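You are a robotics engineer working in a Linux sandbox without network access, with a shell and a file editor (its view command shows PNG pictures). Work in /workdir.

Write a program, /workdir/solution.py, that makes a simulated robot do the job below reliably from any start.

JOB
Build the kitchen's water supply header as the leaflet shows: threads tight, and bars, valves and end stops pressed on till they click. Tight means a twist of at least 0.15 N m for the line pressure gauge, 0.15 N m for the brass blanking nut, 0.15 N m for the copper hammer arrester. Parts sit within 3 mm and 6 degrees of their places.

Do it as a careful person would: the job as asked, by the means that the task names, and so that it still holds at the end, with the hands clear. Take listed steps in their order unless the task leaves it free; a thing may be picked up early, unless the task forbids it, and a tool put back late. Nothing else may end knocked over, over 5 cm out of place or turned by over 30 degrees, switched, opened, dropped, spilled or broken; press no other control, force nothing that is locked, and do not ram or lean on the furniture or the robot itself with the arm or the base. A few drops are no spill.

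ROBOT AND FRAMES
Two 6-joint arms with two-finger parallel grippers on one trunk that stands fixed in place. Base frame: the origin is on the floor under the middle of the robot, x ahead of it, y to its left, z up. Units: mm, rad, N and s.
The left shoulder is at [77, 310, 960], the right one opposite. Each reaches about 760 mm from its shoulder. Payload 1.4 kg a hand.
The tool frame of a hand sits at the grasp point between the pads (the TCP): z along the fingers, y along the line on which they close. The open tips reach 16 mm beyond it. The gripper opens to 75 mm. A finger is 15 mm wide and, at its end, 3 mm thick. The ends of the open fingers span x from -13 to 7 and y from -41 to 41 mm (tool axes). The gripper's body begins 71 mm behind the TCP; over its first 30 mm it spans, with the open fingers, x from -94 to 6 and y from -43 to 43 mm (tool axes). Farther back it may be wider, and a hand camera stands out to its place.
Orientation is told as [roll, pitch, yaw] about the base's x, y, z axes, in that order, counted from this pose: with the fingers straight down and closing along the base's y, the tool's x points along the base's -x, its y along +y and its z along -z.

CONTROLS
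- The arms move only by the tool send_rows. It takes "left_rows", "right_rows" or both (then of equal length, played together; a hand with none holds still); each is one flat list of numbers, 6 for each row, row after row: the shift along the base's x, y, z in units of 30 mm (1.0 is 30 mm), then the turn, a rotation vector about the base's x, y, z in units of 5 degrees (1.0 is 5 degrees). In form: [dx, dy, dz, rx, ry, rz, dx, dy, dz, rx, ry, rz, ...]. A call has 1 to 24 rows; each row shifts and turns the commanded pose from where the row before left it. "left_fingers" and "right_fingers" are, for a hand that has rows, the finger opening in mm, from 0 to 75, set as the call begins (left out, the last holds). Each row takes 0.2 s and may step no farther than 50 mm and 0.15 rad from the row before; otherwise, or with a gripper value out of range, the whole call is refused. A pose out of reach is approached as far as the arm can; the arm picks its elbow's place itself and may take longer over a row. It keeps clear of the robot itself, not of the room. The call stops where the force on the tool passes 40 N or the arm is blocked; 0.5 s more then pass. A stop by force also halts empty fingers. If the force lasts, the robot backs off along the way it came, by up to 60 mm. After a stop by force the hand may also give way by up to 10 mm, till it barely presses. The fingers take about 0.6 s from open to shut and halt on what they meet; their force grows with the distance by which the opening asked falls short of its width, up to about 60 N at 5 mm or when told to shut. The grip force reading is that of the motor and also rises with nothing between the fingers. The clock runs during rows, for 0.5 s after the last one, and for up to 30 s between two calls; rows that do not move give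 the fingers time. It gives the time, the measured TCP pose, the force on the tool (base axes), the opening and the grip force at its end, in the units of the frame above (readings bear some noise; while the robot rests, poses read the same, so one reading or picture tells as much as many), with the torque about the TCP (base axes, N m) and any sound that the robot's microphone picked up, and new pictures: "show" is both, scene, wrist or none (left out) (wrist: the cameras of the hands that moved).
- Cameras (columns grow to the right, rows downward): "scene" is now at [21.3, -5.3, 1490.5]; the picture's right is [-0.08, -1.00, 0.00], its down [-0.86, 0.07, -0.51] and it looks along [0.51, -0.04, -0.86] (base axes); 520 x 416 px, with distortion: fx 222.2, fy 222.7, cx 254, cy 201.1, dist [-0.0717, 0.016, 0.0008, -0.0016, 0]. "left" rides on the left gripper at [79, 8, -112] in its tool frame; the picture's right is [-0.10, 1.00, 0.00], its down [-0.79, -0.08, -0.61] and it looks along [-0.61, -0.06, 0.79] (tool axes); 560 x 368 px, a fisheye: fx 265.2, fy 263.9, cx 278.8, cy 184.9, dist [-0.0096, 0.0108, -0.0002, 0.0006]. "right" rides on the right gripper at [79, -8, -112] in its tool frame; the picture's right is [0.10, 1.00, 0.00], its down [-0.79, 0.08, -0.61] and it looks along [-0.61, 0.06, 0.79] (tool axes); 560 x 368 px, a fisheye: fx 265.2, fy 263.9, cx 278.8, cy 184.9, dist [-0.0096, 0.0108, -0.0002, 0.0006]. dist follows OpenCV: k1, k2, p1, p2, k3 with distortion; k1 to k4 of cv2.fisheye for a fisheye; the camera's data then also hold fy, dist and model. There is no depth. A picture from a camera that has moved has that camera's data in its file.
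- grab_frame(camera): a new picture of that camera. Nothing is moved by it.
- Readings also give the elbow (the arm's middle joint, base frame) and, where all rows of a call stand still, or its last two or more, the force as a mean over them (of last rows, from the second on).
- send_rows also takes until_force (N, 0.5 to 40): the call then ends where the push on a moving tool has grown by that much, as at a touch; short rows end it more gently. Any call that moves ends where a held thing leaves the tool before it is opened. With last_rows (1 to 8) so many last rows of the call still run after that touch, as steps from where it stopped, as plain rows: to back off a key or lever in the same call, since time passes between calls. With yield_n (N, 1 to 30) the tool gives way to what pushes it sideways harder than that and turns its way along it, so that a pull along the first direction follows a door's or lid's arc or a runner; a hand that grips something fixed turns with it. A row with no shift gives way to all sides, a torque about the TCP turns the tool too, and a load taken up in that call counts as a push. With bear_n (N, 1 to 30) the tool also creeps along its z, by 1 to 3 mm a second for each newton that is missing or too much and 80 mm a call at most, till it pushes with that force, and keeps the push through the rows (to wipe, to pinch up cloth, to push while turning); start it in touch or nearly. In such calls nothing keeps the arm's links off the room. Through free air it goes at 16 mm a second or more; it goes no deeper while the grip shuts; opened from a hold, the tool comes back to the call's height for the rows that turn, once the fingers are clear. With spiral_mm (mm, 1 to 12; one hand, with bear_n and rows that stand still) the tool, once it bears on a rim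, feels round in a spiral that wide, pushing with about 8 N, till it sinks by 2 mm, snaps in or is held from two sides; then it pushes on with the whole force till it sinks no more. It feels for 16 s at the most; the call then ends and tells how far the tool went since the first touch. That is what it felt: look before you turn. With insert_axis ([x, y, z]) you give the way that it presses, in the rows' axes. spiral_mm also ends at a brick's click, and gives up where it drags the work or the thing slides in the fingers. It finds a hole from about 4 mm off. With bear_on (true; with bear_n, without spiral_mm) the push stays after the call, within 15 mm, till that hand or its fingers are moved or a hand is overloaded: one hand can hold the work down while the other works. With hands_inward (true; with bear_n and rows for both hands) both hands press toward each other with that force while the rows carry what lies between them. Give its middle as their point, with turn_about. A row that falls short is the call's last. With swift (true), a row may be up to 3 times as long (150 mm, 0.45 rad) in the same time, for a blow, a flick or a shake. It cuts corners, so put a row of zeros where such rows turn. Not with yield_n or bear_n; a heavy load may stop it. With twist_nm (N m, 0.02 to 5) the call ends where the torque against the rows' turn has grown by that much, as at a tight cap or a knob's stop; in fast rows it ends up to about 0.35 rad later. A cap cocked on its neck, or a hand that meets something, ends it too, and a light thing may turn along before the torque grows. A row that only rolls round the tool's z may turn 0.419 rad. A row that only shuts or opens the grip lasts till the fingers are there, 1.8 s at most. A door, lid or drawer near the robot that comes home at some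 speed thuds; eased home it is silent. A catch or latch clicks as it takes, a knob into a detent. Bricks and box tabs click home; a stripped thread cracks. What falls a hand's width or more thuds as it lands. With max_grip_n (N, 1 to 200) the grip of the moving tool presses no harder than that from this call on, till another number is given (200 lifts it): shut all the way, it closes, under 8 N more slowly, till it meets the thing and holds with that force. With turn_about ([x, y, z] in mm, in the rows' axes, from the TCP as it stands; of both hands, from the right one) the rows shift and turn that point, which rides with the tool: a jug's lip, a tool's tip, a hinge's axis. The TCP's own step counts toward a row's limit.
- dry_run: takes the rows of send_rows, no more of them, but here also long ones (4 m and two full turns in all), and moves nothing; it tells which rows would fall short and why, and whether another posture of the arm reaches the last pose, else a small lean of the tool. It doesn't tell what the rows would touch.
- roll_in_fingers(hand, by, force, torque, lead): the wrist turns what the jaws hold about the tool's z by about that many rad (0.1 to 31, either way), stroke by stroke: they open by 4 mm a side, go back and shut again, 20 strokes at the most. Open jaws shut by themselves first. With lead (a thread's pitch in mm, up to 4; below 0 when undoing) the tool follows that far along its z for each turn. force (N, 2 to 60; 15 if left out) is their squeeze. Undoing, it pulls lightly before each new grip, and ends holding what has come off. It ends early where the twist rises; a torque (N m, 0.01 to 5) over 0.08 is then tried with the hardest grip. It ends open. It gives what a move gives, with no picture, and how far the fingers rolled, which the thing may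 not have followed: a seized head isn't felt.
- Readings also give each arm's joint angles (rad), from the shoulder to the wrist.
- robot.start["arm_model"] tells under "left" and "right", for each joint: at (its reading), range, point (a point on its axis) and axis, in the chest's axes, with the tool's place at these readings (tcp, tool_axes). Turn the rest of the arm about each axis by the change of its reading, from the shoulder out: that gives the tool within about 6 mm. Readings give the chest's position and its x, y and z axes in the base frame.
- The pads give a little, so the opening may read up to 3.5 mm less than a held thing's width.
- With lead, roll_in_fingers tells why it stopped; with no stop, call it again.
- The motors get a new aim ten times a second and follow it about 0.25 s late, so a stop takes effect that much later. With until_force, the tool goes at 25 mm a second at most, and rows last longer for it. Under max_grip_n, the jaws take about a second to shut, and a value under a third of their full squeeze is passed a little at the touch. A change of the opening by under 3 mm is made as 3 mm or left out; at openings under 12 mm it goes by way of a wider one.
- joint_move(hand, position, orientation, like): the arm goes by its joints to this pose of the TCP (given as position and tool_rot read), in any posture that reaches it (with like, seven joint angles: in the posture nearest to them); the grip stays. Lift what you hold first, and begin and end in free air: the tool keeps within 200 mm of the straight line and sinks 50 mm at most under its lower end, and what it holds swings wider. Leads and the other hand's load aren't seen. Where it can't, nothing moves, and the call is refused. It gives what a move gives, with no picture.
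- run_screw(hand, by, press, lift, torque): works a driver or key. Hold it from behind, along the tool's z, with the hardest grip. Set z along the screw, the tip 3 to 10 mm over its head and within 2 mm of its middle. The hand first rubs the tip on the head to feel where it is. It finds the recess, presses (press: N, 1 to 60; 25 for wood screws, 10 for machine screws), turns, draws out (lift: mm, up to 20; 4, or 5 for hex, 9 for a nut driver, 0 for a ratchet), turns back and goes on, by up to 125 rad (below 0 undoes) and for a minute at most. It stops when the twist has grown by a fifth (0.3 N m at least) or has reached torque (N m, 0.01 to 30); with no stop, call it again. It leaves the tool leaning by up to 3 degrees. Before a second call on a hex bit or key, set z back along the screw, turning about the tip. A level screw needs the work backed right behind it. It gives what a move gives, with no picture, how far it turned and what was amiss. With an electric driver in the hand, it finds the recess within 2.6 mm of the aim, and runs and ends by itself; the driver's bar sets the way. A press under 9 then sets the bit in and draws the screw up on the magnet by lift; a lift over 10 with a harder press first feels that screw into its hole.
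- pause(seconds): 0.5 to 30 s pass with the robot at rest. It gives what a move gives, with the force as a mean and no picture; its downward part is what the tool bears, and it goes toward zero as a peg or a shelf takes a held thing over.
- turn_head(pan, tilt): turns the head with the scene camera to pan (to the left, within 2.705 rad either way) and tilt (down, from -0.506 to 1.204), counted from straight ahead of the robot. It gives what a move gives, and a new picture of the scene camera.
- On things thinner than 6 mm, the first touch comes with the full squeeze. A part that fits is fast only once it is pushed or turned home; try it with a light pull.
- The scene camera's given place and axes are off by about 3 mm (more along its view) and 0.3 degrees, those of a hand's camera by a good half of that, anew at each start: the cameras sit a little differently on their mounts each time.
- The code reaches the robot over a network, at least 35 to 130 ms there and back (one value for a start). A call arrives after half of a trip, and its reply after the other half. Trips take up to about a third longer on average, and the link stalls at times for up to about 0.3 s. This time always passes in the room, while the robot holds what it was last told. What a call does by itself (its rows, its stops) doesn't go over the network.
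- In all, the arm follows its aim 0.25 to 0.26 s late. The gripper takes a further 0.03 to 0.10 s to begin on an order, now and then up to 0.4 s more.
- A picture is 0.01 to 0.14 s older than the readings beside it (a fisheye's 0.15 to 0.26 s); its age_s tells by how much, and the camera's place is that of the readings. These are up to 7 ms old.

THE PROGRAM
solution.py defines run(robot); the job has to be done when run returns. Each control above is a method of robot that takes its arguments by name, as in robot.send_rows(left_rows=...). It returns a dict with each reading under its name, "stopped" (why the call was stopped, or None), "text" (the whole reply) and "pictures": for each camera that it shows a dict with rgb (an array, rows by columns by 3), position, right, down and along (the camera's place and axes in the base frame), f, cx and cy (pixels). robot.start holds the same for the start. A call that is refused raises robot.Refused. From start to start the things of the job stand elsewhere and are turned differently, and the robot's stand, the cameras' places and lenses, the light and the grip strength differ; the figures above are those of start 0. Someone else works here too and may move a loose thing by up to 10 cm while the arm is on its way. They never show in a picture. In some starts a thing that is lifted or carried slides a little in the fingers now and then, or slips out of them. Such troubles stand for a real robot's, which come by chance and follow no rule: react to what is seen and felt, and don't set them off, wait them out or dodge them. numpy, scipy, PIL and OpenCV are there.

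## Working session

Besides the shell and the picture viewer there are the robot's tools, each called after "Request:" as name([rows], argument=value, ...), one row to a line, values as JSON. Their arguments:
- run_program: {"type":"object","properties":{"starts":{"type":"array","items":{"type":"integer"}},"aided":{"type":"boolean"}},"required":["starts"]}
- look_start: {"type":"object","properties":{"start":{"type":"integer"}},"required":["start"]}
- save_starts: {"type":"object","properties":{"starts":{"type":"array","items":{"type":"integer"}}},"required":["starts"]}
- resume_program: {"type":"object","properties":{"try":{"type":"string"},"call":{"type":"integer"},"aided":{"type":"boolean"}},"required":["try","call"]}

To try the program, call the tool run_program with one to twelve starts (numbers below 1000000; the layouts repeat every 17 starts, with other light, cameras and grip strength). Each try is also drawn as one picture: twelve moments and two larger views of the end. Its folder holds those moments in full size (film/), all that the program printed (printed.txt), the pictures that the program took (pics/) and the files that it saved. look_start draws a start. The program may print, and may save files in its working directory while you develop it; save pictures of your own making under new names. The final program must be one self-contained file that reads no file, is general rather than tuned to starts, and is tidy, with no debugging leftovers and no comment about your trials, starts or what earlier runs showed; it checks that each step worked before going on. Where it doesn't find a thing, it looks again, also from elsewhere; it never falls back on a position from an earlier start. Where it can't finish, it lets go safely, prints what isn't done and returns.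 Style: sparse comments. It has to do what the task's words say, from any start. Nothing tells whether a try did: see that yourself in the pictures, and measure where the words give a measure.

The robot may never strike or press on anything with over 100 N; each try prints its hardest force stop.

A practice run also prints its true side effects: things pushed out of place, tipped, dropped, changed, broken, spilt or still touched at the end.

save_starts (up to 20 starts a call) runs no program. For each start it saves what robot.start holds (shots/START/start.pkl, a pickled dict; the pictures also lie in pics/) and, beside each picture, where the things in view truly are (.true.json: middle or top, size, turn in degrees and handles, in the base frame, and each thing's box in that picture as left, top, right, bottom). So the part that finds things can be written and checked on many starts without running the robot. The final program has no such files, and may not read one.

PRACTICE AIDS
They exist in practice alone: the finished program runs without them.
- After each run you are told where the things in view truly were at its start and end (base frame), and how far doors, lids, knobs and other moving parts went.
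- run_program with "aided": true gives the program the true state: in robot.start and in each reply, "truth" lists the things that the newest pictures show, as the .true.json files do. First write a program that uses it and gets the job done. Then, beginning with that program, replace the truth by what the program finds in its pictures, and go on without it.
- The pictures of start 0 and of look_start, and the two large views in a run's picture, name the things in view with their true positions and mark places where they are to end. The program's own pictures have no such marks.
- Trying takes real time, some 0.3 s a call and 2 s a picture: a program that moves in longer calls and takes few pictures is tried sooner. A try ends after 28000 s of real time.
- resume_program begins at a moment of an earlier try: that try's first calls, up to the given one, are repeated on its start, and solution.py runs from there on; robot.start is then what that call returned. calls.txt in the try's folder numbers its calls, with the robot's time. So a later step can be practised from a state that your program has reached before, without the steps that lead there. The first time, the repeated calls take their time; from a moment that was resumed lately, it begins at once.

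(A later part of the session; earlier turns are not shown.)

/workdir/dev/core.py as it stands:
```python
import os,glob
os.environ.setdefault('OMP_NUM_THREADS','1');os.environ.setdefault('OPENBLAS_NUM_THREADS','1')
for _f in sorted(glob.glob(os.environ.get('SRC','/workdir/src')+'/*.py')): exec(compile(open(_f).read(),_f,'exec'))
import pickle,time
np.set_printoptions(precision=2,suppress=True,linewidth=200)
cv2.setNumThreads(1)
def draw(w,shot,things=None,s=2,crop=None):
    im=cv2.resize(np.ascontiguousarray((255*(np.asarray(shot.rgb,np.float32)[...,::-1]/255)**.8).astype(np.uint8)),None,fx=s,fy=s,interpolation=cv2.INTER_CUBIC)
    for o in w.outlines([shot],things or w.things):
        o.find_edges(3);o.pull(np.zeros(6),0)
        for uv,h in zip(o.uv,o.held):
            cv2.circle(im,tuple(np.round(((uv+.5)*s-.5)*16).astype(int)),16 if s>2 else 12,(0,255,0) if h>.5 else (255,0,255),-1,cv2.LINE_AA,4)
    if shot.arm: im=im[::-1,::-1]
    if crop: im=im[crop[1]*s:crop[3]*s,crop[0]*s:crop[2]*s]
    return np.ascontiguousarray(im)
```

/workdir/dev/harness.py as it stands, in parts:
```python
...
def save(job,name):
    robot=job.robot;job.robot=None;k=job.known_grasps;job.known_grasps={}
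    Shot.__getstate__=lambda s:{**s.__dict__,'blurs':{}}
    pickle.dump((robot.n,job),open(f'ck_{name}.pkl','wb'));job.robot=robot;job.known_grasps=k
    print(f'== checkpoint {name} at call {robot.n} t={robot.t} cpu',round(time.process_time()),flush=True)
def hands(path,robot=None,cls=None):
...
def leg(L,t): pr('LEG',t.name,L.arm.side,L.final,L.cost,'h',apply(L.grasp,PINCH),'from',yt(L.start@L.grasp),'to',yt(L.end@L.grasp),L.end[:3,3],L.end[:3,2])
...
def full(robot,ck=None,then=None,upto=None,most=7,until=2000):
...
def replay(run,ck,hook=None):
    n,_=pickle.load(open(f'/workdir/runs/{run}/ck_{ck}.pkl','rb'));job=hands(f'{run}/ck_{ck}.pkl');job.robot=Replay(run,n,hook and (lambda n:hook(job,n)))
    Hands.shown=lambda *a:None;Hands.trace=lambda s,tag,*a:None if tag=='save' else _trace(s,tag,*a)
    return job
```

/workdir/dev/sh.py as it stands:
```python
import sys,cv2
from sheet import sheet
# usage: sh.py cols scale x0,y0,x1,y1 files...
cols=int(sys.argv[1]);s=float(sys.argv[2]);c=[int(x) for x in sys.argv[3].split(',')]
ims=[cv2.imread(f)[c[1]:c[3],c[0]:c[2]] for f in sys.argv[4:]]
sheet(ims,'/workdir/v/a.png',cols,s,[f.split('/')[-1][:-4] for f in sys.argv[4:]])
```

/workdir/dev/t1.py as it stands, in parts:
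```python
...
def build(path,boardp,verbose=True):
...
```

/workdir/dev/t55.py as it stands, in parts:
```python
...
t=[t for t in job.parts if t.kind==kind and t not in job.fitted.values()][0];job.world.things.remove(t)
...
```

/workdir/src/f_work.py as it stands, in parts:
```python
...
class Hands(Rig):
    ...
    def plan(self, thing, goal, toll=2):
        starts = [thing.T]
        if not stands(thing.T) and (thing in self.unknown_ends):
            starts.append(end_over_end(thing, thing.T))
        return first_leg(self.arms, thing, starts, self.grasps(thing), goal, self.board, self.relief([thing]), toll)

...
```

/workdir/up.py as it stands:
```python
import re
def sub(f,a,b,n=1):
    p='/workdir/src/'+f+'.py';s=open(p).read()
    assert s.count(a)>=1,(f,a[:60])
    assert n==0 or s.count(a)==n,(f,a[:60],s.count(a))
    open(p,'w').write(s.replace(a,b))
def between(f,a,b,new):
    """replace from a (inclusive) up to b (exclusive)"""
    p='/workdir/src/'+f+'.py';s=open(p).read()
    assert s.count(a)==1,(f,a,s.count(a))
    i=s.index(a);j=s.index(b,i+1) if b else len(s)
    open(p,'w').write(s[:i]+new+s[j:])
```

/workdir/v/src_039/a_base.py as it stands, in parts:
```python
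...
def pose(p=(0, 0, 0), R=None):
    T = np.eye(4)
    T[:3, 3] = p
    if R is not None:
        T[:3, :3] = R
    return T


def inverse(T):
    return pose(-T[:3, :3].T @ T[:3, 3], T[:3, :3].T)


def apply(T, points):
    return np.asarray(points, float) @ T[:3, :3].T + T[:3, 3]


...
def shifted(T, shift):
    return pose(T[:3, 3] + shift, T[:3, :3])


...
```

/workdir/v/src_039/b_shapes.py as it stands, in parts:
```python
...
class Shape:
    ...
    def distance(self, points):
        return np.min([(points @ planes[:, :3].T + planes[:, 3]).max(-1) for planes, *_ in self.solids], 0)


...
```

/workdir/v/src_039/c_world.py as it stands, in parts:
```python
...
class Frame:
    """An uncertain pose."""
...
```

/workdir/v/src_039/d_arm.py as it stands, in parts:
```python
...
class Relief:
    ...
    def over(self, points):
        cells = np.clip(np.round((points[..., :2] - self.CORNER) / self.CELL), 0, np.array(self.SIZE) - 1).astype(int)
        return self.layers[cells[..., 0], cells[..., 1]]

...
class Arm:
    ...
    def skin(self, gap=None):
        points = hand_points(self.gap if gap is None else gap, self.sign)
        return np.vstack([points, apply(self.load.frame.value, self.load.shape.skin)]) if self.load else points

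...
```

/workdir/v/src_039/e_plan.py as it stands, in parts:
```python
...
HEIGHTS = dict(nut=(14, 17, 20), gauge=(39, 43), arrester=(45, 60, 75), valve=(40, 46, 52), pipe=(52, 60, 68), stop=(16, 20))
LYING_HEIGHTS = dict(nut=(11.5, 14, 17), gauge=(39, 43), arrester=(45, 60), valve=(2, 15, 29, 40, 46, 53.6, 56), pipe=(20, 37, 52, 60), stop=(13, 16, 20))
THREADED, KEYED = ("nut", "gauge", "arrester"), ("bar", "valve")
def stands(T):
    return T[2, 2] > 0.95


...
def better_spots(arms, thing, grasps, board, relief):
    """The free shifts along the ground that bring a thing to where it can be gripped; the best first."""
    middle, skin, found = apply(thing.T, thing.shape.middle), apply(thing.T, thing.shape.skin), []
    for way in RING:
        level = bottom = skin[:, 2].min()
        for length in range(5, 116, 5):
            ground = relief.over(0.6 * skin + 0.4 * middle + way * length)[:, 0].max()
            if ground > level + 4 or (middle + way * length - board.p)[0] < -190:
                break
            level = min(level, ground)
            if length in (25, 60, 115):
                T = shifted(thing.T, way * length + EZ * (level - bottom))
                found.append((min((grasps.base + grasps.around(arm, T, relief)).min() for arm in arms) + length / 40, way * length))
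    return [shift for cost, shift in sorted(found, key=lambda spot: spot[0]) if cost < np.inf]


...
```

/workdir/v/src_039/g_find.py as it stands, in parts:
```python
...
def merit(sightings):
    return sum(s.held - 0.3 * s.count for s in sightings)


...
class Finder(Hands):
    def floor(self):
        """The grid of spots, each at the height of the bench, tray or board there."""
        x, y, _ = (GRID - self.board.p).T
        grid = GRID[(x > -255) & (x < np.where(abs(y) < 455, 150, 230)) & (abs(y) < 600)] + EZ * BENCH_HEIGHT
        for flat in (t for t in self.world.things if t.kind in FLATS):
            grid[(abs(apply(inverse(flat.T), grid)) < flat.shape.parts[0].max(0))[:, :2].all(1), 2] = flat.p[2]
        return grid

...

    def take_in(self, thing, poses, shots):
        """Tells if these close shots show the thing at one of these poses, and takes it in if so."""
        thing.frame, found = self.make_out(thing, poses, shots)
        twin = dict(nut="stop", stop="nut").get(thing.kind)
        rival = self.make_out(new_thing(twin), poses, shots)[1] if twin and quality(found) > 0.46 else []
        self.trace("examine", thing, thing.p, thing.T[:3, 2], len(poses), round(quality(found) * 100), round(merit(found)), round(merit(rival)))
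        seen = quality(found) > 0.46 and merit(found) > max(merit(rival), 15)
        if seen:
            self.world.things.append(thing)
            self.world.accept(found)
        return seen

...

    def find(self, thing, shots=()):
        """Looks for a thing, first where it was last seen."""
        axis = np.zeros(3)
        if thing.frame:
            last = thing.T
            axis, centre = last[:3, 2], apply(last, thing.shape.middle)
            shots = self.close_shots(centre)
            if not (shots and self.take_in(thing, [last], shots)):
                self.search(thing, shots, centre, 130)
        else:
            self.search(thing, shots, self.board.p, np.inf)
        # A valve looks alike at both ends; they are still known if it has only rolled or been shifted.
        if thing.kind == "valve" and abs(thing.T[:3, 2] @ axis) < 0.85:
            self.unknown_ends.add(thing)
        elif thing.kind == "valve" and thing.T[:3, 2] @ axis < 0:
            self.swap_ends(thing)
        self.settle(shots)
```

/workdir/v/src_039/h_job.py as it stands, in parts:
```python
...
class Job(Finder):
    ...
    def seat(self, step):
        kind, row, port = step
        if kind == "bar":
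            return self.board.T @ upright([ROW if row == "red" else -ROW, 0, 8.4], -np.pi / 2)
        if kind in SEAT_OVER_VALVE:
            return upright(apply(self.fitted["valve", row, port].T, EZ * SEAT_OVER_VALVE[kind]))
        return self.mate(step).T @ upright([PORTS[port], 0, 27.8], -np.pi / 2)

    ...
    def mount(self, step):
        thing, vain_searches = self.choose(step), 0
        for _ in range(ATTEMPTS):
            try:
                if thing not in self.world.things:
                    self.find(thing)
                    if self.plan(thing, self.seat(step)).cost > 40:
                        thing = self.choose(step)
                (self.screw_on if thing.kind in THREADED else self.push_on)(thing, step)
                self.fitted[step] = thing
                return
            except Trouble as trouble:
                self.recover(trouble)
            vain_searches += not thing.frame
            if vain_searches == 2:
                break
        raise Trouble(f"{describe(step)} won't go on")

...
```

View /workdir/v/a.png

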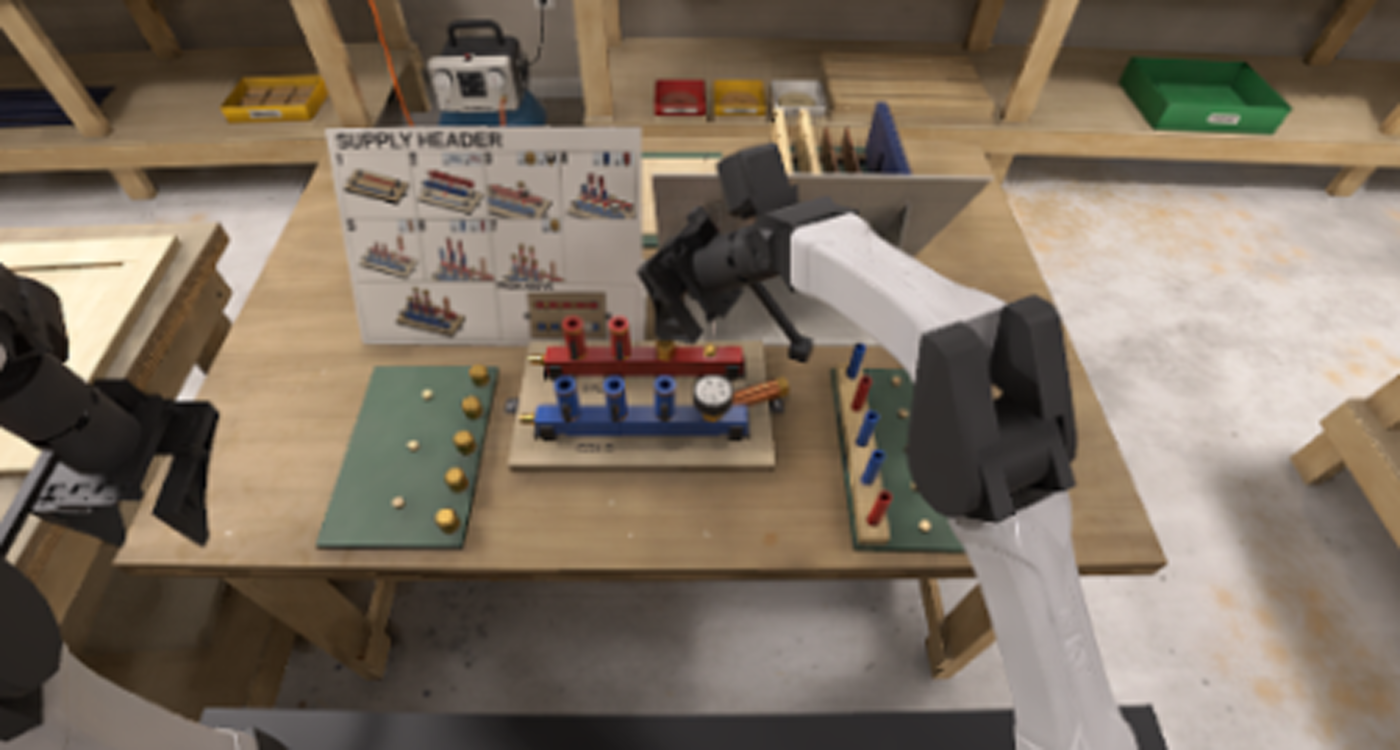

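```bash
cd /workdir; cat src/b_shapes.py | sed -n 1,233p
```

```text
# ---------------------------------------------------------------- shapes of the things

ROW = 50
BENCH_HEIGHT, BODY_HEIGHT = 740, 885
PORTS = (-90, -30, 30, 90)
FITTINGS = {"red": ("valve", "valve", "nut", "arrester"), "blue": ("valve", "valve", "valve", "gauge")}
PAINTS = {
    "red": (165, 42, 38), "blue": (42, 76, 160), "green": (62, 80, 62), "wood": (175, 148, 112),
    "black": (36, 35, 36), "brass": (160, 115, 42), "copper": (150, 75, 35), "white": (205, 203, 200),
    "red bore": (70, 14, 12), "blue bore": (14, 26, 70), "grey": (130, 130, 125), "bench": (155, 122, 85),
    "brass bore": (80, 55, 22),
}
PAINT = {name: i for i, name in enumerate(PAINTS)}
METAL = np.isin(list(PAINTS), ["brass", "copper", "grey", "brass bore"])
ALONG_X = pose(R=rot(EY * np.pi / 2))
RING = np.array([rot(EZ * i * np.pi / 10)[:, 0] for i in range(20)])
CLUSTER = np.vstack([np.zeros(3), RING[::5]])


def colour_features(rgb):
    r, g, b = np.moveaxis(np.log(np.asarray(rgb, np.float32) + 14), -1, 0)
    return np.stack([r - g, b - g, 0.15 * (r + g + b)], -1)


TINTS = colour_features(list(PAINTS.values()))


class Shape:
    """Convex solids, with points on their edges and on the axes of their round faces."""

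    def __init__(self):
        self.solids, self.edges, self.barrels, self.parts, self.balls, self.marks = [], [], [], [], [], []

    def solid(self, corners, paint):
        planes = ConvexHull(corners).equations
        planes = planes[np.unique(np.round(planes, 3), axis=0, return_index=True)[1]]
        middle = (corners.min(0) + corners.max(0)) / 2
        self.solids.append((planes, PAINT[paint], middle, norm(corners - middle, axis=1).max()))
        self.parts.append(corners)

    def line(self, a, b, spacing=3.0):
        a, b = np.array(a, float), np.array(b, float)
        length = norm(b - a)
        if length > 3.5:
            count = int(np.clip(length / spacing - 0.2, 1, 24))
            self.edges += [np.r_[a + (b - a) * (i + 1) / (count + 1), unit(b - a)] for i in range(count)]

    def prism(self, outline, z0, z1, paint, inset=1.0):
        low, high = (np.c_[outline * k, np.full(len(outline), z)] for k, z in ((1, z0), (inset, z1)))
        self.solid(np.vstack([low, high]), paint)
        for i in range(len(outline)):
            self.line(high[i - 1], high[i])
            self.line(low[i], high[i])
            if z1 - z0 > 3:
                self.line(low[i - 1], low[i])

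    def box(self, x, y, z, paint):
        self.prism(np.array([[x[0], y[0]], [x[1], y[0]], [x[1], y[1]], [x[0], y[1]]], float), *z, paint)

    def hexagon(self, flats, z0, z1, paint, inset=1.0):
        a = (np.arange(6) + 0.5) * np.pi / 3
        self.prism(np.c_[np.cos(a), np.sin(a)] * flats / np.sqrt(3), z0, z1, paint, inset)

    def lathe(self, profile, paint, frame=np.eye(4), rims=None):
        self.solid(apply(frame, np.vstack([RING * r + EZ * z for z, r in profile])), paint)
        for i in range(len(profile)) if rims is None else rims:
            z, r = profile[i]
            self.edges += list(np.c_[apply(frame, RING * r + EZ * z), cross(EZ, RING) @ frame[:3, :3].T])
        for (z0, r0), (z1, r1) in zip(profile, profile[1:]):
            if r0 == r1 and z1 - z0 > 3:
                count = int(np.clip((z1 - z0) / 3 - 0.2, 1, 20))
                self.barrels += [np.r_[apply(frame, EZ * z), frame[:3, 2], r0]
                                 for z in np.linspace(z0, z1, count + 2)[1:-1]]

    def mark(self, paints, points):
        """Points at which a picture from above shows one of these paints."""
        self.marks += [([PAINT[paint] for paint in paints.split()], point) for point in points]

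    def done(self):
        self.edges, self.barrels = np.reshape(self.edges, (-1, 6)), np.reshape(self.barrels, (-1, 7))
        self.corners = np.vstack(self.parts)
        self.skin = self.edges[np.unique(np.round(self.edges[:, :3] / 6), axis=0, return_index=True)[1], :3]
        self.middle = (self.corners.min(0) + self.corners.max(0)) / 2
        self.reach = norm(self.corners - self.middle, axis=1).max()
        return self

    def outline(self, eye):
        centre, axis, radius = self.barrels[:, :3], self.barrels[:, 3:6], self.barrels[:, 6:]
        toward = eye - centre
        toward -= axis * (toward * axis).sum(1, keepdims=True)
        sine = np.minimum(radius / (norm(toward, axis=1, keepdims=True) + 1e-9), 1)
        front, side = unit(toward) * sine * radius, cross(axis, unit(toward)) * np.sqrt(1 - sine ** 2) * radius
        edges = [self.edges, np.c_[centre + front + side, axis], np.c_[centre + front - side, axis]]
        for centre, radius in self.balls:
            sine, facing = min(radius / norm(eye - centre), 1), turn_onto(EZ, eye - centre)
            rim = (RING * np.sqrt(1 - sine ** 2) + EZ * sine) * radius
            edges.append(np.c_[centre + rim @ facing.T, cross(EZ, RING) @ facing.T])
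        edges = np.vstack(edges)
        return edges[:, :3], edges[:, 3:]

    def cast(self, eye, rays):
        depth, paint = np.full(len(rays), np.inf), np.full(len(rays), -1)
        for planes, colour, middle, reach in self.solids:
            toward = middle - eye
            near = np.flatnonzero(rays @ toward > np.sqrt(max(toward @ toward - reach ** 2, 0)) - 1e-6
                                  if toward @ toward > reach ** 2 else np.ones(len(rays)))
            if len(near):
                closing = rays[near] @ planes[:, :3].T
                t = -(planes[:, :3] @ eye + planes[:, 3]) / np.where(closing == 0, 1e-12, closing)
                enter, leave = np.where(closing < 0, t, 0).max(1), np.where(closing >= 0, t, np.inf).min(1)
                hit = (enter < leave) & (enter < depth[near])
                depth[near[hit]], paint[near[hit]] = enter[hit], colour
        return depth, paint

    def distance(self, points):
        return np.min([(points @ planes[:, :3].T + planes[:, 3]).max(-1) for planes, *_ in self.solids], 0)


def board_shape():
    s = Shape()
    s.box((-104.2, 104.2), (-170.2, 170.2), (-16, 0), "wood")
    for x, paint in ((ROW, "red"), (-ROW, "blue")):
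        s.box((x - 9.8, x + 9.8), (-100, 100), (0, 0.2), paint)
        s.mark(paint, [(x, y, 0) for y in (0, -92, -45, 45, 92)])
        for end in (1, -1):
            for wall in (1, -1):
                s.box((x + wall * 14.8, x + wall * 18.9), (end * 112.6, end * 130), (0, 29.5), "black")
            s.box((x - 14.8, x + 14.8), (end * 112.6, end * 136.8), (0, 7.1), "black")
            s.box((x - 18.2, x + 18.2), (end * 136.8, end * 139.5), (0, 12.1), "black")
    return s.done()


def bar_shape(paint):
    s = Shape()
    s.box((-134.7, 134.7), (-13.4, 13.4), (0, 27.7), paint)
    s.lathe([(-156.5, 7.1), (-134.7, 7.1)], "brass", shifted(ALONG_X, EZ * 13.9))
    for x, fitting in zip(PORTS, FITTINGS[paint]):
        if fitting == "valve":
            s.lathe([(27.7, 7.8), (44.1, 7.8), (45.6, 6.3)], "copper", pose(EX * x), rims=(0, 2))
        else:
            s.lathe([(27.7, 7.5), (39.2, 7.5)], "brass", pose(EX * x))
    s.mark(paint, [(x, 0, 20) for x in (0, -120, -60, 60, 120)])
    s.mark("brass", [(-146, 0, 14)])
    return s.done()


def valve_shape(paint):
    s = Shape()
    s.lathe([(0, 13), (58, 13)], paint)
    s.lathe([(1.5, 13.1), (6, 13.1)], "brass", rims=(1,))
    s.lathe([(52, 13.1), (56.5, 13.1)], "brass", rims=(0,))
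    s.lathe([(-0.1, 7.8), (0, 7.8)], paint + " bore", rims=(0,))
    s.lathe([(58, 7.8), (58.1, 7.8)], paint + " bore", rims=(1,))
    s.lathe([(12, 3.5), (18.4, 3.5)], "brass", shifted(ALONG_X, EZ * 29), rims=())
    s.box((18.4, 25), (-3.3, 3.3), (13.8, 44.3), "black")
    s.mark(paint, [(0, y, z) for y in (0, -7, 7) for z in (29, 13, 45)])
    return s.done()


def pipe_shape(paint):
    s = Shape()
    s.lathe([(0, 7.7), (75, 7.7)], paint)
    s.lathe([(22, 7.8), (24.3, 7.8)], "black")
    s.lathe([(-0.1, 5.5), (0, 5.5)], paint + " bore", rims=(0,))
    s.lathe([(75, 5.5), (75.1, 5.5)], paint + " bore", rims=(1,))
    s.mark(paint, [(0, 0, z) for z in (37, 10, 52, 67)])
    return s.done()


def stop_shape():
    s = Shape()
    s.lathe([(0, 12.25), (3.9, 12.25)], "grey", rims=(0,))
    s.lathe([(3.9, 12.3), (22.8, 12.3), (26, 9.5)], "brass")
    s.lathe([(-0.1, 7.7), (0, 7.7)], "brass bore", rims=(0,))
    s.mark("brass", CLUSTER * 7 + EZ * 15)
    return s.done()


def nut_shape():
    s = Shape()
    s.hexagon(25.15, 0, 21, "brass")
    s.hexagon(25.15, 21, 22.9, "brass", inset=0.87)
    s.lathe([(-0.1, 7.7), (0, 7.7)], "brass bore", rims=(0,))
    s.mark("brass", CLUSTER * 7 + EZ * 13)
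    return s.done()


def gauge_shape():
    s = Shape()
    s.hexagon(25.1, 0, 14.1, "brass")
    s.lathe([(14.1, 6.8), (27.4, 6.8)], "brass", rims=())
    s.lathe([(27.4, 24.65), (48.1, 24.65)], "black")
    s.lathe([(48.1, 22.25), (48.3, 22.25)], "white", rims=(1,))
    s.mark("white black", CLUSTER * 14 + EZ * 40)
    s.mark("brass white", [(0, 0, 7)])
    return s.done()


def arrester_shape():
    s = Shape()
    s.hexagon(25.1, 0, 14.75, "brass")
    dome = [(91.5 + 12.33 * np.sin(a), 12.33 * np.cos(a)) for a in np.radians([0, 25, 50, 75])]
    s.lathe([(14.75, 12.33)] + dome, "copper", rims=(0,))
    s.balls.append((EZ * 91.5, 12.33))
    s.mark("copper", [(0, 0, z) for z in (52, 30, 72, 92)])
    return s.done()


def tray_shape(racked):
    s = Shape()
    s.box((-140, 140), (-90, 90), (-9.2, 0), "green")
    if racked:
        s.box((-134.8, 134.8), (51.2, 84.8), (0, 19), "wood")
    for x in np.linspace(-112, 112, 5) if racked else (-84, 0, 84):
        s.lathe([(0, 6.1), (9.4, 6.1)], "wood", pose([x, 2 if racked else -2, 0]), rims=(1,))
    s.mark("green", itertools.product((-28, -130, -84, 28, 84, 130), (30, -30, -45), [0]))
    return s.done()


SHAPES = dict(bar=bar_shape, valve=valve_shape, pipe=pipe_shape, stop=stop_shape, nut=nut_shape,
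              gauge=gauge_shape, arrester=arrester_shape)


def hand_shape(gap):
    """The hand with some room to spare, for what it hides in a picture."""
    s = Shape()
    for side in (1, -1):
        y = gap / 2
        tip = [[x, y + t, 18] for x in (8.5, -6) for t in (-0.8, 3.5)]
        root = [[x, y + t, z] for x in (10, -80) for t in (-0.8, 30) for z in (-50, -72)]
        s.solid(np.array(tip + root) * [1, side, 1], "black")
    s.solid(np.array(list(itertools.product((12, -94), (-50, 50), (-62, -160)))), "black")
    return s.done()
```

```bash
cd /workdir; cat > /tmp/e.py <<'EOF'
from up import *
sub('g_find','''        """The grid of spots, each at the height of the bench, tray or board there."""''','''        """The grid of spots, each at the height of the bench, tray, board or bar there."""''')
sub('g_find','''        for flat in (t for t in self.world.things if t.kind in FLATS):
            grid[(abs(apply(inverse(flat.T), grid)) < flat.shape.parts[0].max(0))[:, :2].all(1), 2] = flat.p[2]
''','''        for flat in (t for t in self.world.things if t.kind in FLATS or t.kind == "bar" and stands(t.T)):
            corner = flat.shape.parts[0].max(0)
            grid[(abs(apply(inverse(flat.T), grid)) < corner)[:, :2].all(1), 2] = flat.p[2] + corner[2]
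''')
sub('g_find','''    def take_in(self, thing, poses, shots):
''','''    def clashes(self, thing):
        """Whether a thing would lie inside others, as only a pipe does in its rack or its valve."""
        points = apply(thing.T, 0.75 * thing.shape.skin + 0.25 * thing.shape.middle)
        others = [t for t in self.world.things if thing.kind != "pipe" or t.kind not in ("tray", "valve")]
        return np.mean(np.min([t.shape.distance(apply(inverse(t.T), points)) for t in others], 0) < -2.5) > 0.08

    def take_in(self, thing, poses, shots):
''')
sub('g_find','merit(found) > max(merit(rival), 15)\n','merit(found) > max(merit(rival), 15) and not self.clashes(thing)\n')
sub('g_find','''round(merit(found)), round(merit(rival)))''','''round(merit(found)), round(merit(rival)), self.clashes(thing))''')
sub('g_find','''    def find(self, thing, shots=()):
        """Looks for a thing, first where it was last seen."""''','''    def find(self, thing, shots=(), seat=None):
        """Looks for a thing: first where it was last seen, and on its seat if it may have dropped there."""''')
sub('g_find','''            if not (shots and self.take_in(thing, [last], shots)):
''','''            guesses = [[last]]
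            if norm((last - seat)[:2, 3]) < 30:
                guesses.append([shifted(seat, EZ * height) for height in np.arange(0, MATES[thing.kind][0] + 1, 3)])
            if not (shots and any(self.take_in(thing, poses, shots) for poses in guesses)):
''')
sub('h_job','''                    self.find(thing)
''','''                    self.find(thing, seat=self.seat(step))
''')
EOF
PYTHONPATH=. python3 /tmp/e.py; cat > dev/mkck.py <<'EOF'
from harness import *
run,ck,N=sys.argv[1],sys.argv[2],int(sys.argv[3])
job=replay(run,ck);find=Job.find;Hands.trace=lambda *a:None
def f(s,t,*a,**k):
    if s.robot.n>=N:
        s.lost=t;os.chdir('/workdir/v');save(s,run[9:]+'_%d'%s.robot.n);sys.exit()
    find(s,t,*a,**k)
Job.find=f;job.build()
EOF
cat >> dev/harness.py <<'EOF'
def after_loss(job):
    ch=Job.choose
    def first(s,step):
        Job.choose=ch;return s.lost
    Job.choose=first;job.build()
EOF
cd dev; SRC=/workdir/v/src_039 python3 mkck.py 039_start180 03 483 | tail -2;  SRC=/workdir/v/src_039 python3 mkck.py 039_start181 08 673 | tail -2
```

```text
the red valve isn't in the fingers
== checkpoint 180_485 at call 485 t=855.0 cpu 41
the arrester isn't in the fingers
== checkpoint 181_675 at call 675 t=1131.3 cpu 3
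```

```bash
cd /workdir; cat > solution.py <<'EOF'
import sys; sys.path.insert(0,'/workdir/dev')
from harness import *
def run(robot):
    if robot.start['time']<1000: full(robot,'/workdir/v/ck_180_485.pkl',after_loss,upto=4,most=9,until=2600)
    else: full(robot,'/workdir/v/ck_181_675.pkl',after_loss,upto=9,most=9,until=2600)
EOF
```

```text
(no output)
```

Request:
resume_program(try="039_start180", call=485, aided=true)

```text
start 180: the program ran to its end; ended at 968 s after 54 calls; force stops 0; side effects: none; picture: runs/040_start180/film.png
truly, at the start (base frame, mm): red test pipe middle [370.0, -233.0, 787.0], turned -90.0 degrees; red test pipe middle [538.0, -233.0, 787.0], turned -90.0 degrees; blue test pipe middle [426.0, -233.0, 787.0], turned -90.0 degrees; blue test pipe middle [594.0, -233.0, 787.0], turned -90.0 degrees; blue test pipe middle [482.0, -233.0, 787.0], turned -90.0 degrees; red header bar middle [495.0, 431.0, 773.0], turned -7.0 degrees; red push-fit valve middle [370.0, -305.0, 779.0], turned 0.0 degrees; brass end stop middle [366.0, 304.0, 763.0], turned -97.0 degrees; red push-fit valve middle [538.0, -305.0, 779.0], turned 0.0 degrees; brass end stop middle [533.0, 283.0, 763.0], turned -97.0 degrees; blue header bar middle [481.0, -371.0, 773.0], turned 0.0 degrees; blue push-fit valve middle [426.0, -305.0, 779.0], turned 0.0 degrees; brass end stop middle [422.0, 297.0, 763.0], turned -97.0 degrees; blue push-fit valve middle [594.0, -305.0, 779.0], turned 0.0 degrees; brass end stop middle [589.0, 276.0, 763.0], turned -97.0 degrees; blue push-fit valve middle [482.0, -305.0, 779.0], turned 0.0 degrees
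truly, at the end (base frame, mm): red test pipe middle [370.0, -233.0, 787.0], turned -90.0 degrees; red test pipe middle [538.0, -233.0, 787.0], turned -90.0 degrees; blue test pipe middle [426.0, -233.0, 787.0], turned -90.0 degrees; blue test pipe middle [594.0, -233.0, 787.0], turned -90.0 degrees; blue test pipe middle [482.0, -233.0, 787.0], turned -90.0 degrees; red header bar middle [588.0, 61.0, 789.0], turned -90.0 degrees; red push-fit valve middle [582.0, 80.0, 823.0], turned -90.0 degrees; brass end stop middle [366.0, 304.0, 763.0], turned -97.0 degrees; red push-fit valve middle [538.0, -305.0, 779.0], turned 0.0 degrees; brass end stop middle [533.0, 283.0, 763.0], turned -97.0 degrees; blue header bar middle [488.0, 61.0, 789.0], turned -90.0 degrees; blue push-fit valve middle [426.0, -305.0, 779.0], turned 0.0 degrees; brass end stop middle [422.0, 297.0, 763.0], turned -97.0 degrees; blue push-fit valve middle [594.0, -305.0, 779.0], turned 0.0 degrees; brass end stop middle [589.0, 276.0, 763.0], turned -97.0 degrees; blue push-fit valve middle [482.0, -305.0, 779.0], turned 0.0 degrees
DONE 5 of 20 t 967.7 cpu 28 real 108 MB 288
```

Request:
resume_program(try="039_start181", call=675, aided=true)

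```text
start 181: the program ran to its end; ended at 1437 s after 169 calls; force stops 0; side effects: none; picture: runs/041_start181/film.png
truly, at the start (base frame, mm): red test pipe middle [399.0, -231.0, 787.0], turned -92.0 degrees; red test pipe middle [567.0, -236.0, 787.0], turned -92.0 degrees; blue test pipe middle [455.0, -232.0, 787.0], turned -92.0 degrees; blue test pipe middle [623.0, -237.0, 787.0], turned -92.0 degrees; blue test pipe middle [511.0, -234.0, 787.0], turned -92.0 degrees; red header bar middle [513.0, 422.0, 773.0], turned 0.0 degrees; red push-fit valve middle [397.0, -303.0, 779.0], turned -2.0 degrees; brass end stop middle [402.0, 280.0, 763.0], turned -90.0 degrees; red push-fit valve middle [565.0, -308.0, 779.0], turned -2.0 degrees; brass end stop middle [570.0, 280.0, 763.0], turned -90.0 degrees; blue header bar middle [506.0, -372.0, 773.0], turned -2.0 degrees; blue push-fit valve middle [453.0, -304.0, 779.0], turned -2.0 degrees; brass end stop middle [458.0, 280.0, 763.0], turned -90.0 degrees; blue push-fit valve middle [621.0, -309.0, 779.0], turned -2.0 degrees; brass end stop middle [626.0, 280.0, 763.0], turned -90.0 degrees; blue push-fit valve middle [509.0, -306.0, 779.0], turned -2.0 degrees
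truly, at the end (base frame, mm): red test pipe middle [399.0, -231.0, 787.0], turned -92.0 degrees; red test pipe middle [567.0, -236.0, 787.0], turned -92.0 degrees; blue test pipe middle [455.0, -232.0, 787.0], turned -92.0 degrees; blue test pipe middle [623.0, -237.0, 787.0], turned -92.0 degrees; blue test pipe middle [511.0, -234.0, 787.0], turned -92.0 degrees; red header bar middle [638.0, 61.0, 789.0], turned -90.0 degrees; red push-fit valve middle [632.0, 80.0, 823.0], turned -90.0 degrees; brass end stop middle [402.0, 280.0, 763.0], turned -90.0 degrees; red push-fit valve middle [633.0, 140.0, 823.0], turned -90.0 degrees; brass end stop middle [570.0, 280.0, 763.0], turned -90.0 degrees; blue header bar middle [538.0, 61.0, 789.0], turned -90.0 degrees; blue push-fit valve middle [532.0, 80.0, 823.0], turned -91.0 degrees; brass end stop middle [458.0, 280.0, 763.0], turned -90.0 degrees; blue push-fit valve middle [532.0, 140.0, 823.0], turned -90.0 degrees; brass end stop middle [626.0, 280.0, 763.0], turned -90.0 degrees; blue push-fit valve middle [532.0, 19.0, 824.0], turned -90.0 degrees
#699 the arrester had to be raked to another spot
#720 the arrester had to be raked to another spot
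#738 the arrester had to be raked to another spot
#756 the arrester had to be raked to another spot
#775 the arrester had to be raked to another spot
#788 the arrester had to be raked to another spot
#802 the arrester had to be raked to another spot
#814 the arrester had to be raked to another spot
#829 the arrester had to be raked to another spot
#844 the arrester had to be raked to another spot
DONE 9 of 20 t 1437.2 cpu 53 real 197 MB 299
```

```bash
cd /workdir; head -4 runs/040_start180/log.txt | cut -c1-170; grep -v "^the\|^!!" runs/041_start181/log.txt | cut -c1-170 | head -60; ls runs/041_start181 | grep ov_ | tr '\n' ' '
```

```text
  #489 t=862.4 examine red valve [589.   68.2 894.2] [ 0.  0. -1.] 1 16 -30 0 False
  #489 t=862.4 examine red valve [585.   75.5 793. ] [0. 0. 1.] 7 74 100 0 False
LEG red valve left False 11.5 h [0. 0. 2.] from (-86, 75) to (60, -15) [359.6  70.8 752.3] [-0.5 -0.9  0. ]
  #491 t=881.2 lever red valve 4.0 17.6 17.6
  #679 t=1137.0 examine arrester [626.8 -39.2 831.5] [ 0. -0.  1.] 1 22 -15 0 False
  #679 t=1137.0 examine arrester [626.8 -33.1 796.2] [ 0. -0.  1.] 5 24 -10 0 False
  #683 t=1142.6 examine arrester [644.   73.8 758.1] [ 0. -0.  1.] 6 57 16 0 True
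  #683 t=1142.6 examine arrester [647.3 135.8 757.4] [ 0. -0.  1.] 4 51 8 0 True
  #693 t=1166.9 examine arrester [645.8 -41.7 795.5] [ 0.2  0.9 -0.4] 2 40 6 0 True
  #693 t=1166.9 examine arrester [ 600.5 -144.1  782.4] [-0.3  0.9 -0.2] 4 75 31 0 False
LEG arrester left True inf h [ 0.  0. 45.] from (-68, -87, 34) to (180, -179) [632.3 -41.6 793.5] [ 0. -0.  1.]
  #693 t=1166.9 rake arrester right 7.0 [-23.8   7.7   0. ] [ 631.1 -117.   784.2] [ 0.4  0.4 -0.8] [-0.5  0.9  0.2]
  #695 t=1175.3 bearings right 15 63 596
  #695 look arrester q [52, 60, 42] [ 600.6 -141.8  765.8] [-42.1 -87.2 -66.9]
  #705 t=1191.2 examine arrester [563.4 -34.  755.4] [ 0.2 -0.9  0.2] 1 56 38 0 True
  #709 t=1198.8 examine arrester [ 597.1 -143.9  769.4] [-0.4  0.9  0. ] 6 71 77 0 False
LEG arrester left True inf h [ 0.  0. 45.] from (-69, -91, 15) to (180, -179) [632.7 -41.5 793.5] [ 0. -0.  1.]
  #709 t=1198.8 rake arrester right 9.8 [-115.    0.    0.] [ 617.9 -107.1  784.9] [ 0.3  0.7 -0.6] [-0.3  0.7  0.6]
  #711 t=1205.9 bearings right 18 62 501
  #711 look arrester q [69, 66, 57] [ 598.3 -142.9  767.8] [-42.2 -85.5 -64.5]
  #727 t=1233.7 examine arrester [ 487.4 -134.4  767.9] [-0.5  0.9 -0. ] 1 7 -43 0 False
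  #731 t=1241.3 examine arrester [ 591.  -143.8  775.9] [-0.3  0.9 -0. ] 5 67 70 0 False
LEG arrester left True inf h [ 0.  0. 45.] from (-69, -89, 75) to (180, -179) [632.7 -41.5 793.5] [ 0. -0.  1.]
  #731 t=1241.3 rake arrester right 8.3 [-25.   0.   0.] [604.3 -95.5 793.7] [ 0.5 -0.1 -0.9] [0.5 0.8 0.2]
  #733 look arrester q [68, 70, 56] [ 593.8 -142.3  772.1] [   6.1 -110.5 -108.2]
  #744 t=1265.0 examine arrester [ 596.4 -143.3  767.7] [-0.4  0.9  0. ] 1 72 74 0 False
LEG arrester left True inf h [ 0.  0. 45.] from (-74, -95, 74) to (180, -179) [632.4 -41.7 793.5] [ 0. -0.  1.]
  #744 t=1265.0 rake arrester right 16.0 [-115.    0.    0.] [ 611.2 -103.   786.2] [ 0.4  0.5 -0.8] [-0.2  0.9  0.5]
  #746 look arrester q [72, 71, 66] [ 598.3 -142.6  766.2] [   6.7 -108.6 -107.7]
  #763 t=1299.9 examine arrester [ 489.2 -136.3  765.8] [-0.5  0.8 -0. ] 1 6 -43 0 False
  #767 t=1307.8 examine arrester [ 595.2 -143.4  767.6] [-0.3  0.9  0. ] 6 72 77 0 False
LEG arrester left True inf h [ 0.  0. 45.] from (-73, -93, 75) to (180, -179) [632.3 -41.7 793.5] [ 0. -0.  1.]
  #767 t=1307.8 rake arrester right 16.0 [-115.    0.    0.] [ 610.2 -102.7  785.6] [ 0.4  0.5 -0.8] [-0.2  0.9  0.5]
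  #769 look arrester q [69, 63, 66] [ 597.4 -142.9  765.9] [   5.8 -109.  -108.3]
  #782 t=1332.9 examine arrester [ 582.6 -147.1  771.5] [-0.2  1.   0. ] 1 66 63 0 False
LEG arrester left True inf h [ 0.  0. 45.] from (-76, -90, 45) to (180, -179) [632.4 -41.7 793.5] [ 0. -0.  1.]
  #782 t=1332.9 rake arrester right 6.4 [-25.   0.   0.] [ 597.7 -101.   790.2] [ 0.4  0.3 -0.9] [-0.1  1.   0.2]
  #784 look arrester q [73, 67, 70] [ 585.3 -146.5  769. ] [-26.2 -99.8 -91.7]
  #794 t=1353.2 examine arrester [ 581.  -147.3  768.1] [-0.2  1.   0. ] 1 70 72 0 False
LEG arrester left True inf h [ 0.  0. 45.] from (-79, -91, -14) to (180, -179) [632.3 -41.7 793.5] [ 0. -0.  1.]
  #794 t=1353.2 rake arrester right 7.0 [-25.   0.   0.] [ 602.1 -104.4  786.4] [ 0.4  0.5 -0.8] [-0.2  0.9  0.5]
  #796 look arrester q [72, 61, 56] [ 581.7 -147.4  767.7] [-67.5 -62.8 -50.7]
  #808 t=1376.0 examine arrester [ 580.  -147.7  768.5] [-0.2  1.   0. ] 1 71 75 0 False
LEG arrester left True inf h [ 0.  0. 45.] from (-81, -91, -14) to (180, -179) [632.3 -41.7 793.4] [ 0. -0.  1.]
  #808 t=1376.0 rake arrester right 7.0 [-25.   0.   0.] [ 601.1 -104.6  786.7] [ 0.4  0.5 -0.8] [-0.2  0.9  0.5]
  #810 look arrester q [72, 64, 57] [ 580.9 -147.7  767.7] [-68.3 -62.1 -51.7]
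  #821 t=1398.3 examine arrester [ 571.5 -149.1  769.1] [-0.1  1.   0. ] 1 68 68 0 False
LEG arrester left True inf h [ 0.  0. 45.] from (-85, -91, 15) to (180, -179) [632.4 -41.7 793.4] [ 0. -0.  1.]
  #821 t=1398.3 rake arrester right 7.0 [-25.   0.   0.] [ 598.9 -105.6  782.9] [ 0.4  0.5 -0.8] [-0.2  0.9  0.5]
  #823 look arrester q [69, 66, 62] [ 572.8 -148.6  767.5] [-55.3 -81.1 -76.7]
  #835 t=1421.6 examine arrester [ 565.1 -149.7  768.7] [0. 1. 0.] 1 71 74 0 False
LEG arrester left True inf h [ 0.  0. 45.] from (-90, -91, 16) to (180, -179) [632.3 -41.7 793.4] [ 0. -0.  1.]
  #835 t=1421.6 rake arrester right 9.5 [-25.   0.   0.] [ 593.2 -101.3  784.6] [ 0.3  0.3 -0.9] [-0.6  0.8  0. ]
  #837 look arrester q [62, 61, 59] [ 565.7 -149.9  768.3] [-60.8 -79.1 -80.6]
ov_0695_right.jpg ov_0711_right.jpg ov_0733_right.jpg ov_0746_right.jpg ov_0769_right.jpg ov_0784_right.jpg ov_0796_right.jpg ov_0810_right.jpg ov_0823_right.jpg ov_0837_right.jpg 
```

```bash
cd /workdir; python3 dev/sh.py 2 0.7 0,0,1120,736 runs/041_start181/ov_{0711,0746,0784,0837}_right.jpg; cat dev/t47.py
```

```text
from harness import *
job=hands('036_start163/ck_18.pkl');step=STEPS[19]
t=[t for t in job.parts if t.kind=='stop' and not stands(t.T)][0]
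pr(job.board.p,t.p,t.T[:3,2],[(x.p.round(),heading(x.T[:3,0])/DEG) for x in job.world.things if x.kind=='tray'])
G=job.grasps(t);tools=t.T@G.poses;tilt=np.arccos(-tools[...,2,2]);lean=abs(tools[...,2,1]);ok=(tilt<76*DEG)&(lean<.45)&np.isfinite(G.base)
a=job.left;R=job.relief([t]);pr(a.chain.low/DEG,a.chain.high/DEG)
out=[]
for n,i in zip(*np.nonzero(ok)):
    T=tools[n,i];e=a.ease(T)
    P=apply(T,hand_points(G.widths[n]+7,1));c=np.minimum(P[:,2:]-R.over(P),R.ROOMS).max(-1)
    if c.min()>-3:pr(yt(T),G.widths[n],'ease',e,a.ease(pose(EZ*35)@T),a.true_joints(T)/DEG,'room',a.room(T,R,hand_points(G.widths[n]+7,1)),c.min(),P[c.argmin()])
```

View /workdir/v/a.png

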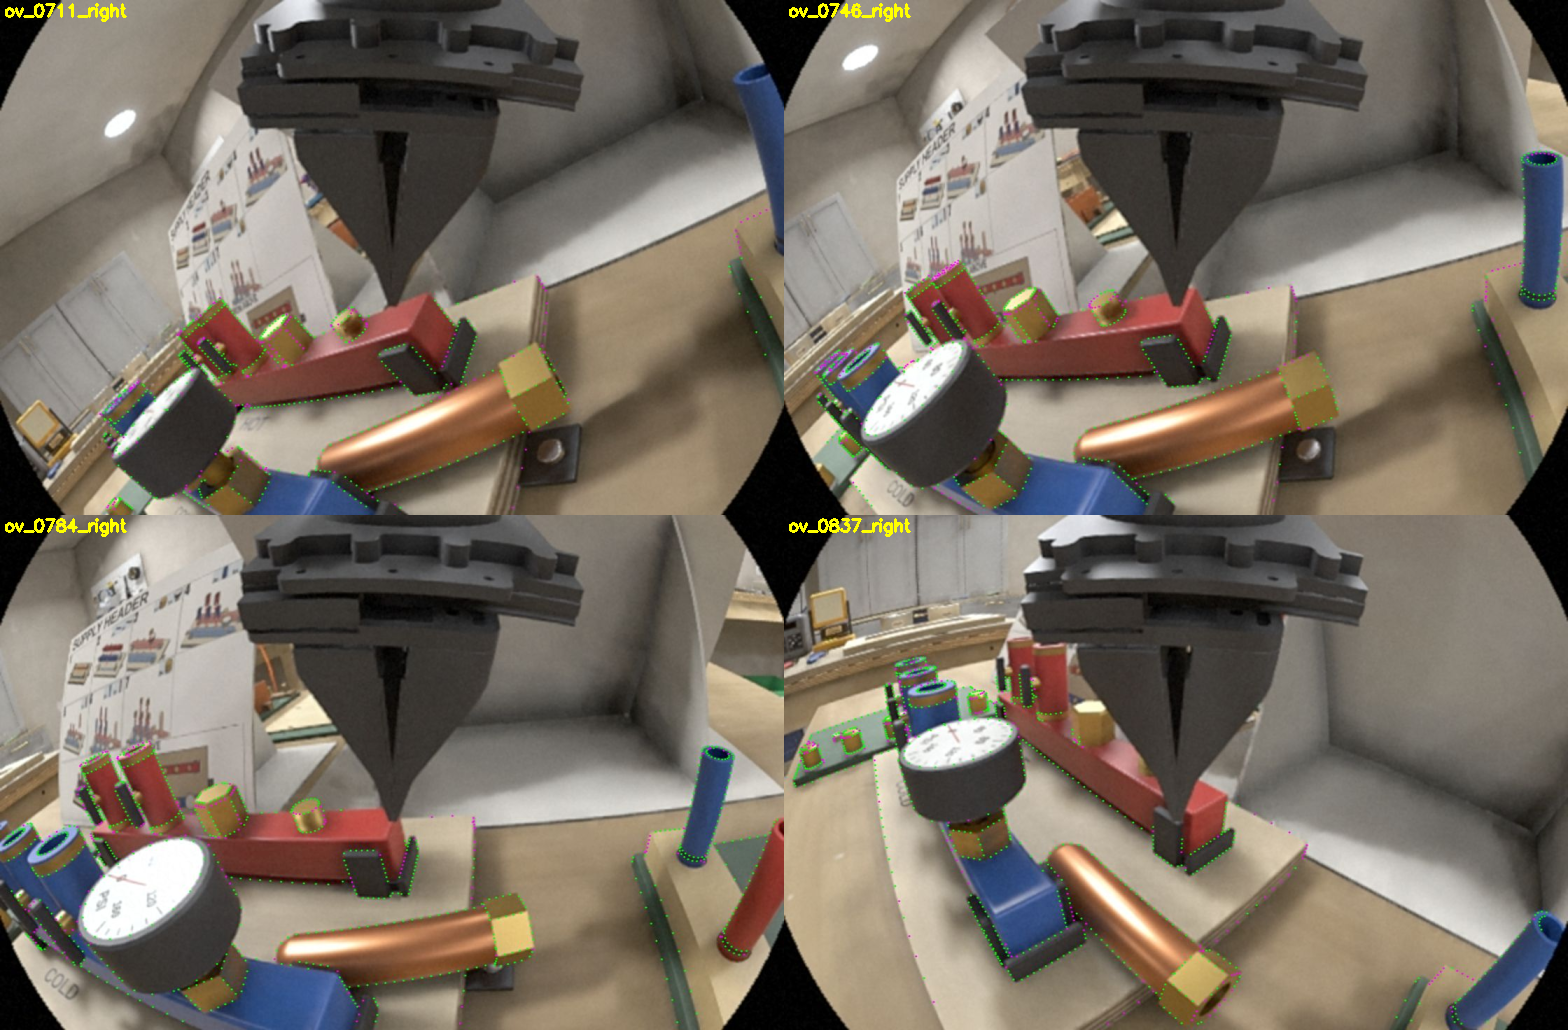

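```bash
cd /workdir; cat > /tmp/e.py <<'EOF'
from up import *
sub('e_plan','''LYING_HEIGHTS = dict(nut=(11.5, 14, 17), gauge=(39, 43), arrester=(45, 60), valve=(2, 15, 29, 40, 46, 53.6, 56), pipe=(20, 37, 52, 60), stop=(13, 16, 20))''',
'''LYING_HEIGHTS = dict(nut=(11.5, 14, 17), gauge=(39, 43), arrester=(21, 33, 45, 60, 75, 88),
                     valve=(2, 15, 29, 40, 46, 53.6, 56), pipe=(7, 20, 37, 52, 60, 68), stop=(13, 16, 20))''')
sub('e_plan','''    middle, skin, found = apply(thing.T, thing.shape.middle), apply(thing.T, thing.shape.skin), []
    for way in RING:
        level = bottom = skin[:, 2].min()
''','''    middle, skin, found = apply(thing.T, thing.shape.middle), thing.shape.skin, []
    core = apply(thing.T, skin - 10 * (skin - thing.shape.middle) / np.ptp(skin, axis=0))
    for way in RING:
        level = bottom = apply(thing.T, skin)[:, 2].min()
''')
sub('e_plan','relief.over(0.6 * skin + 0.4 * middle + way * length)','relief.over(core + way * length)')
EOF
PYTHONPATH=. python3 /tmp/e.py; cat dev/t55.py; cat > dev/t57.py <<'EOF'
from harness import *
job=hands('/workdir/v/ck_181_675.pkl');t=job.lost
for p,r in (([598.3,-142.9,767.8],[-42.2,-85.5,-64.5]),([565.7,-149.9,768.3],[-60.8,-79.1,-80.6])):
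    t.frame=Frame(pose(p,rot(np.array(r)*DEG)));t0=time.time()
    leg(job.plan(t,job.seat(STEPS[9])),t);print(time.time()-t0)
EOF
cd dev; python3 t57.py
```

```text
from harness import *
import sys
ck,kind,N,out=sys.argv[1],sys.argv[2],int(sys.argv[3]),sys.argv[4]
job=hands(ck)
t=[t for t in job.parts if t.kind==kind and t not in job.fitted.values()][0];job.world.things.remove(t)
R=job.relief();rng=np.random.default_rng(0);B=job.board.p
floor=job.floor();floor=floor[(abs(floor[:,0]-B[0]+20)<135)&(abs(floor[:,1]-B[1]-(60 if kind=='stop' else -80))<240)]
on_side=pose(EZ*WIDTHS[kind]/2,rot(EY*np.pi/2))@pose(-EZ*t.shape.middle[2],rot(EZ*np.pi/2))
im=cv2.cvtColor(np.clip((R.layers[...,0]-735)*1.5,0,255).astype(np.uint8),cv2.COLOR_GRAY2BGR);im=cv2.resize(im,None,fx=4,fy=4,interpolation=0)
res=[];job.world.things.append(t);T0=time.time()
while len(res)<N:
    p=floor[rng.integers(len(floor))];T=upright(p,rng.uniform(0,7))@on_side
    P=apply(T,t.shape.corners)
    if (R.over(P)[...,0]>P[:,2]+.6).any():continue
    if rng.random()<.6:
        d=unit(cross(T[:3,2],EZ))*rng.choice([-1,1])
        for k in range(60):
            if (R.over(P+d)[...,0]>P[:,2]+.6).any() or R.over(P.mean(0)+d)[0]<p[2]-3:break
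            P=P+d;T=shifted(T,d);p=p+d
    t.frame.value=T;G=job.grasps(t)
    c=min((G.base+G.around(a,T,R)).min() for a in job.arms);k=0 if c<20 else 1 if c<np.inf else 3
    def px(p):return tuple(map(int,((p[:2]-R.CORNER)/2*4)[::-1]))
    if k==3:
        R2=job.relief()
        for s in better_spots(job.arms,t,G,job.board,R):
            if raking(job.arms,t,s,R2,R):k=2;cv2.line(im,px(p),px(p+s),(255,140,0),1);break
    res.append(k);d=T[:3,2]*t.shape.middle[2]*.5
    cv2.line(im,px(p-d),px(p+d),[(0,255,0),(0,255,255),(255,140,0),(0,0,255)][k],4)
print(np.bincount(res)/N,time.time()-T0)
cv2.imwrite(out,im[300:1150,850:2450][::-1,::-1])
LEG arrester left True inf h [ 0.  0. 21.] from (-68, -91, 15) to (180, -179) [632.7 -41.5 793.5] [ 0. -0.  1.]
1.5148038864135742
LEG arrester left True inf h [ 0.  0. 21.] from (-90, -91, 15) to (180, -179) [632.7 -41.5 793.5] [ 0. -0.  1.]
1.248016357421875
```

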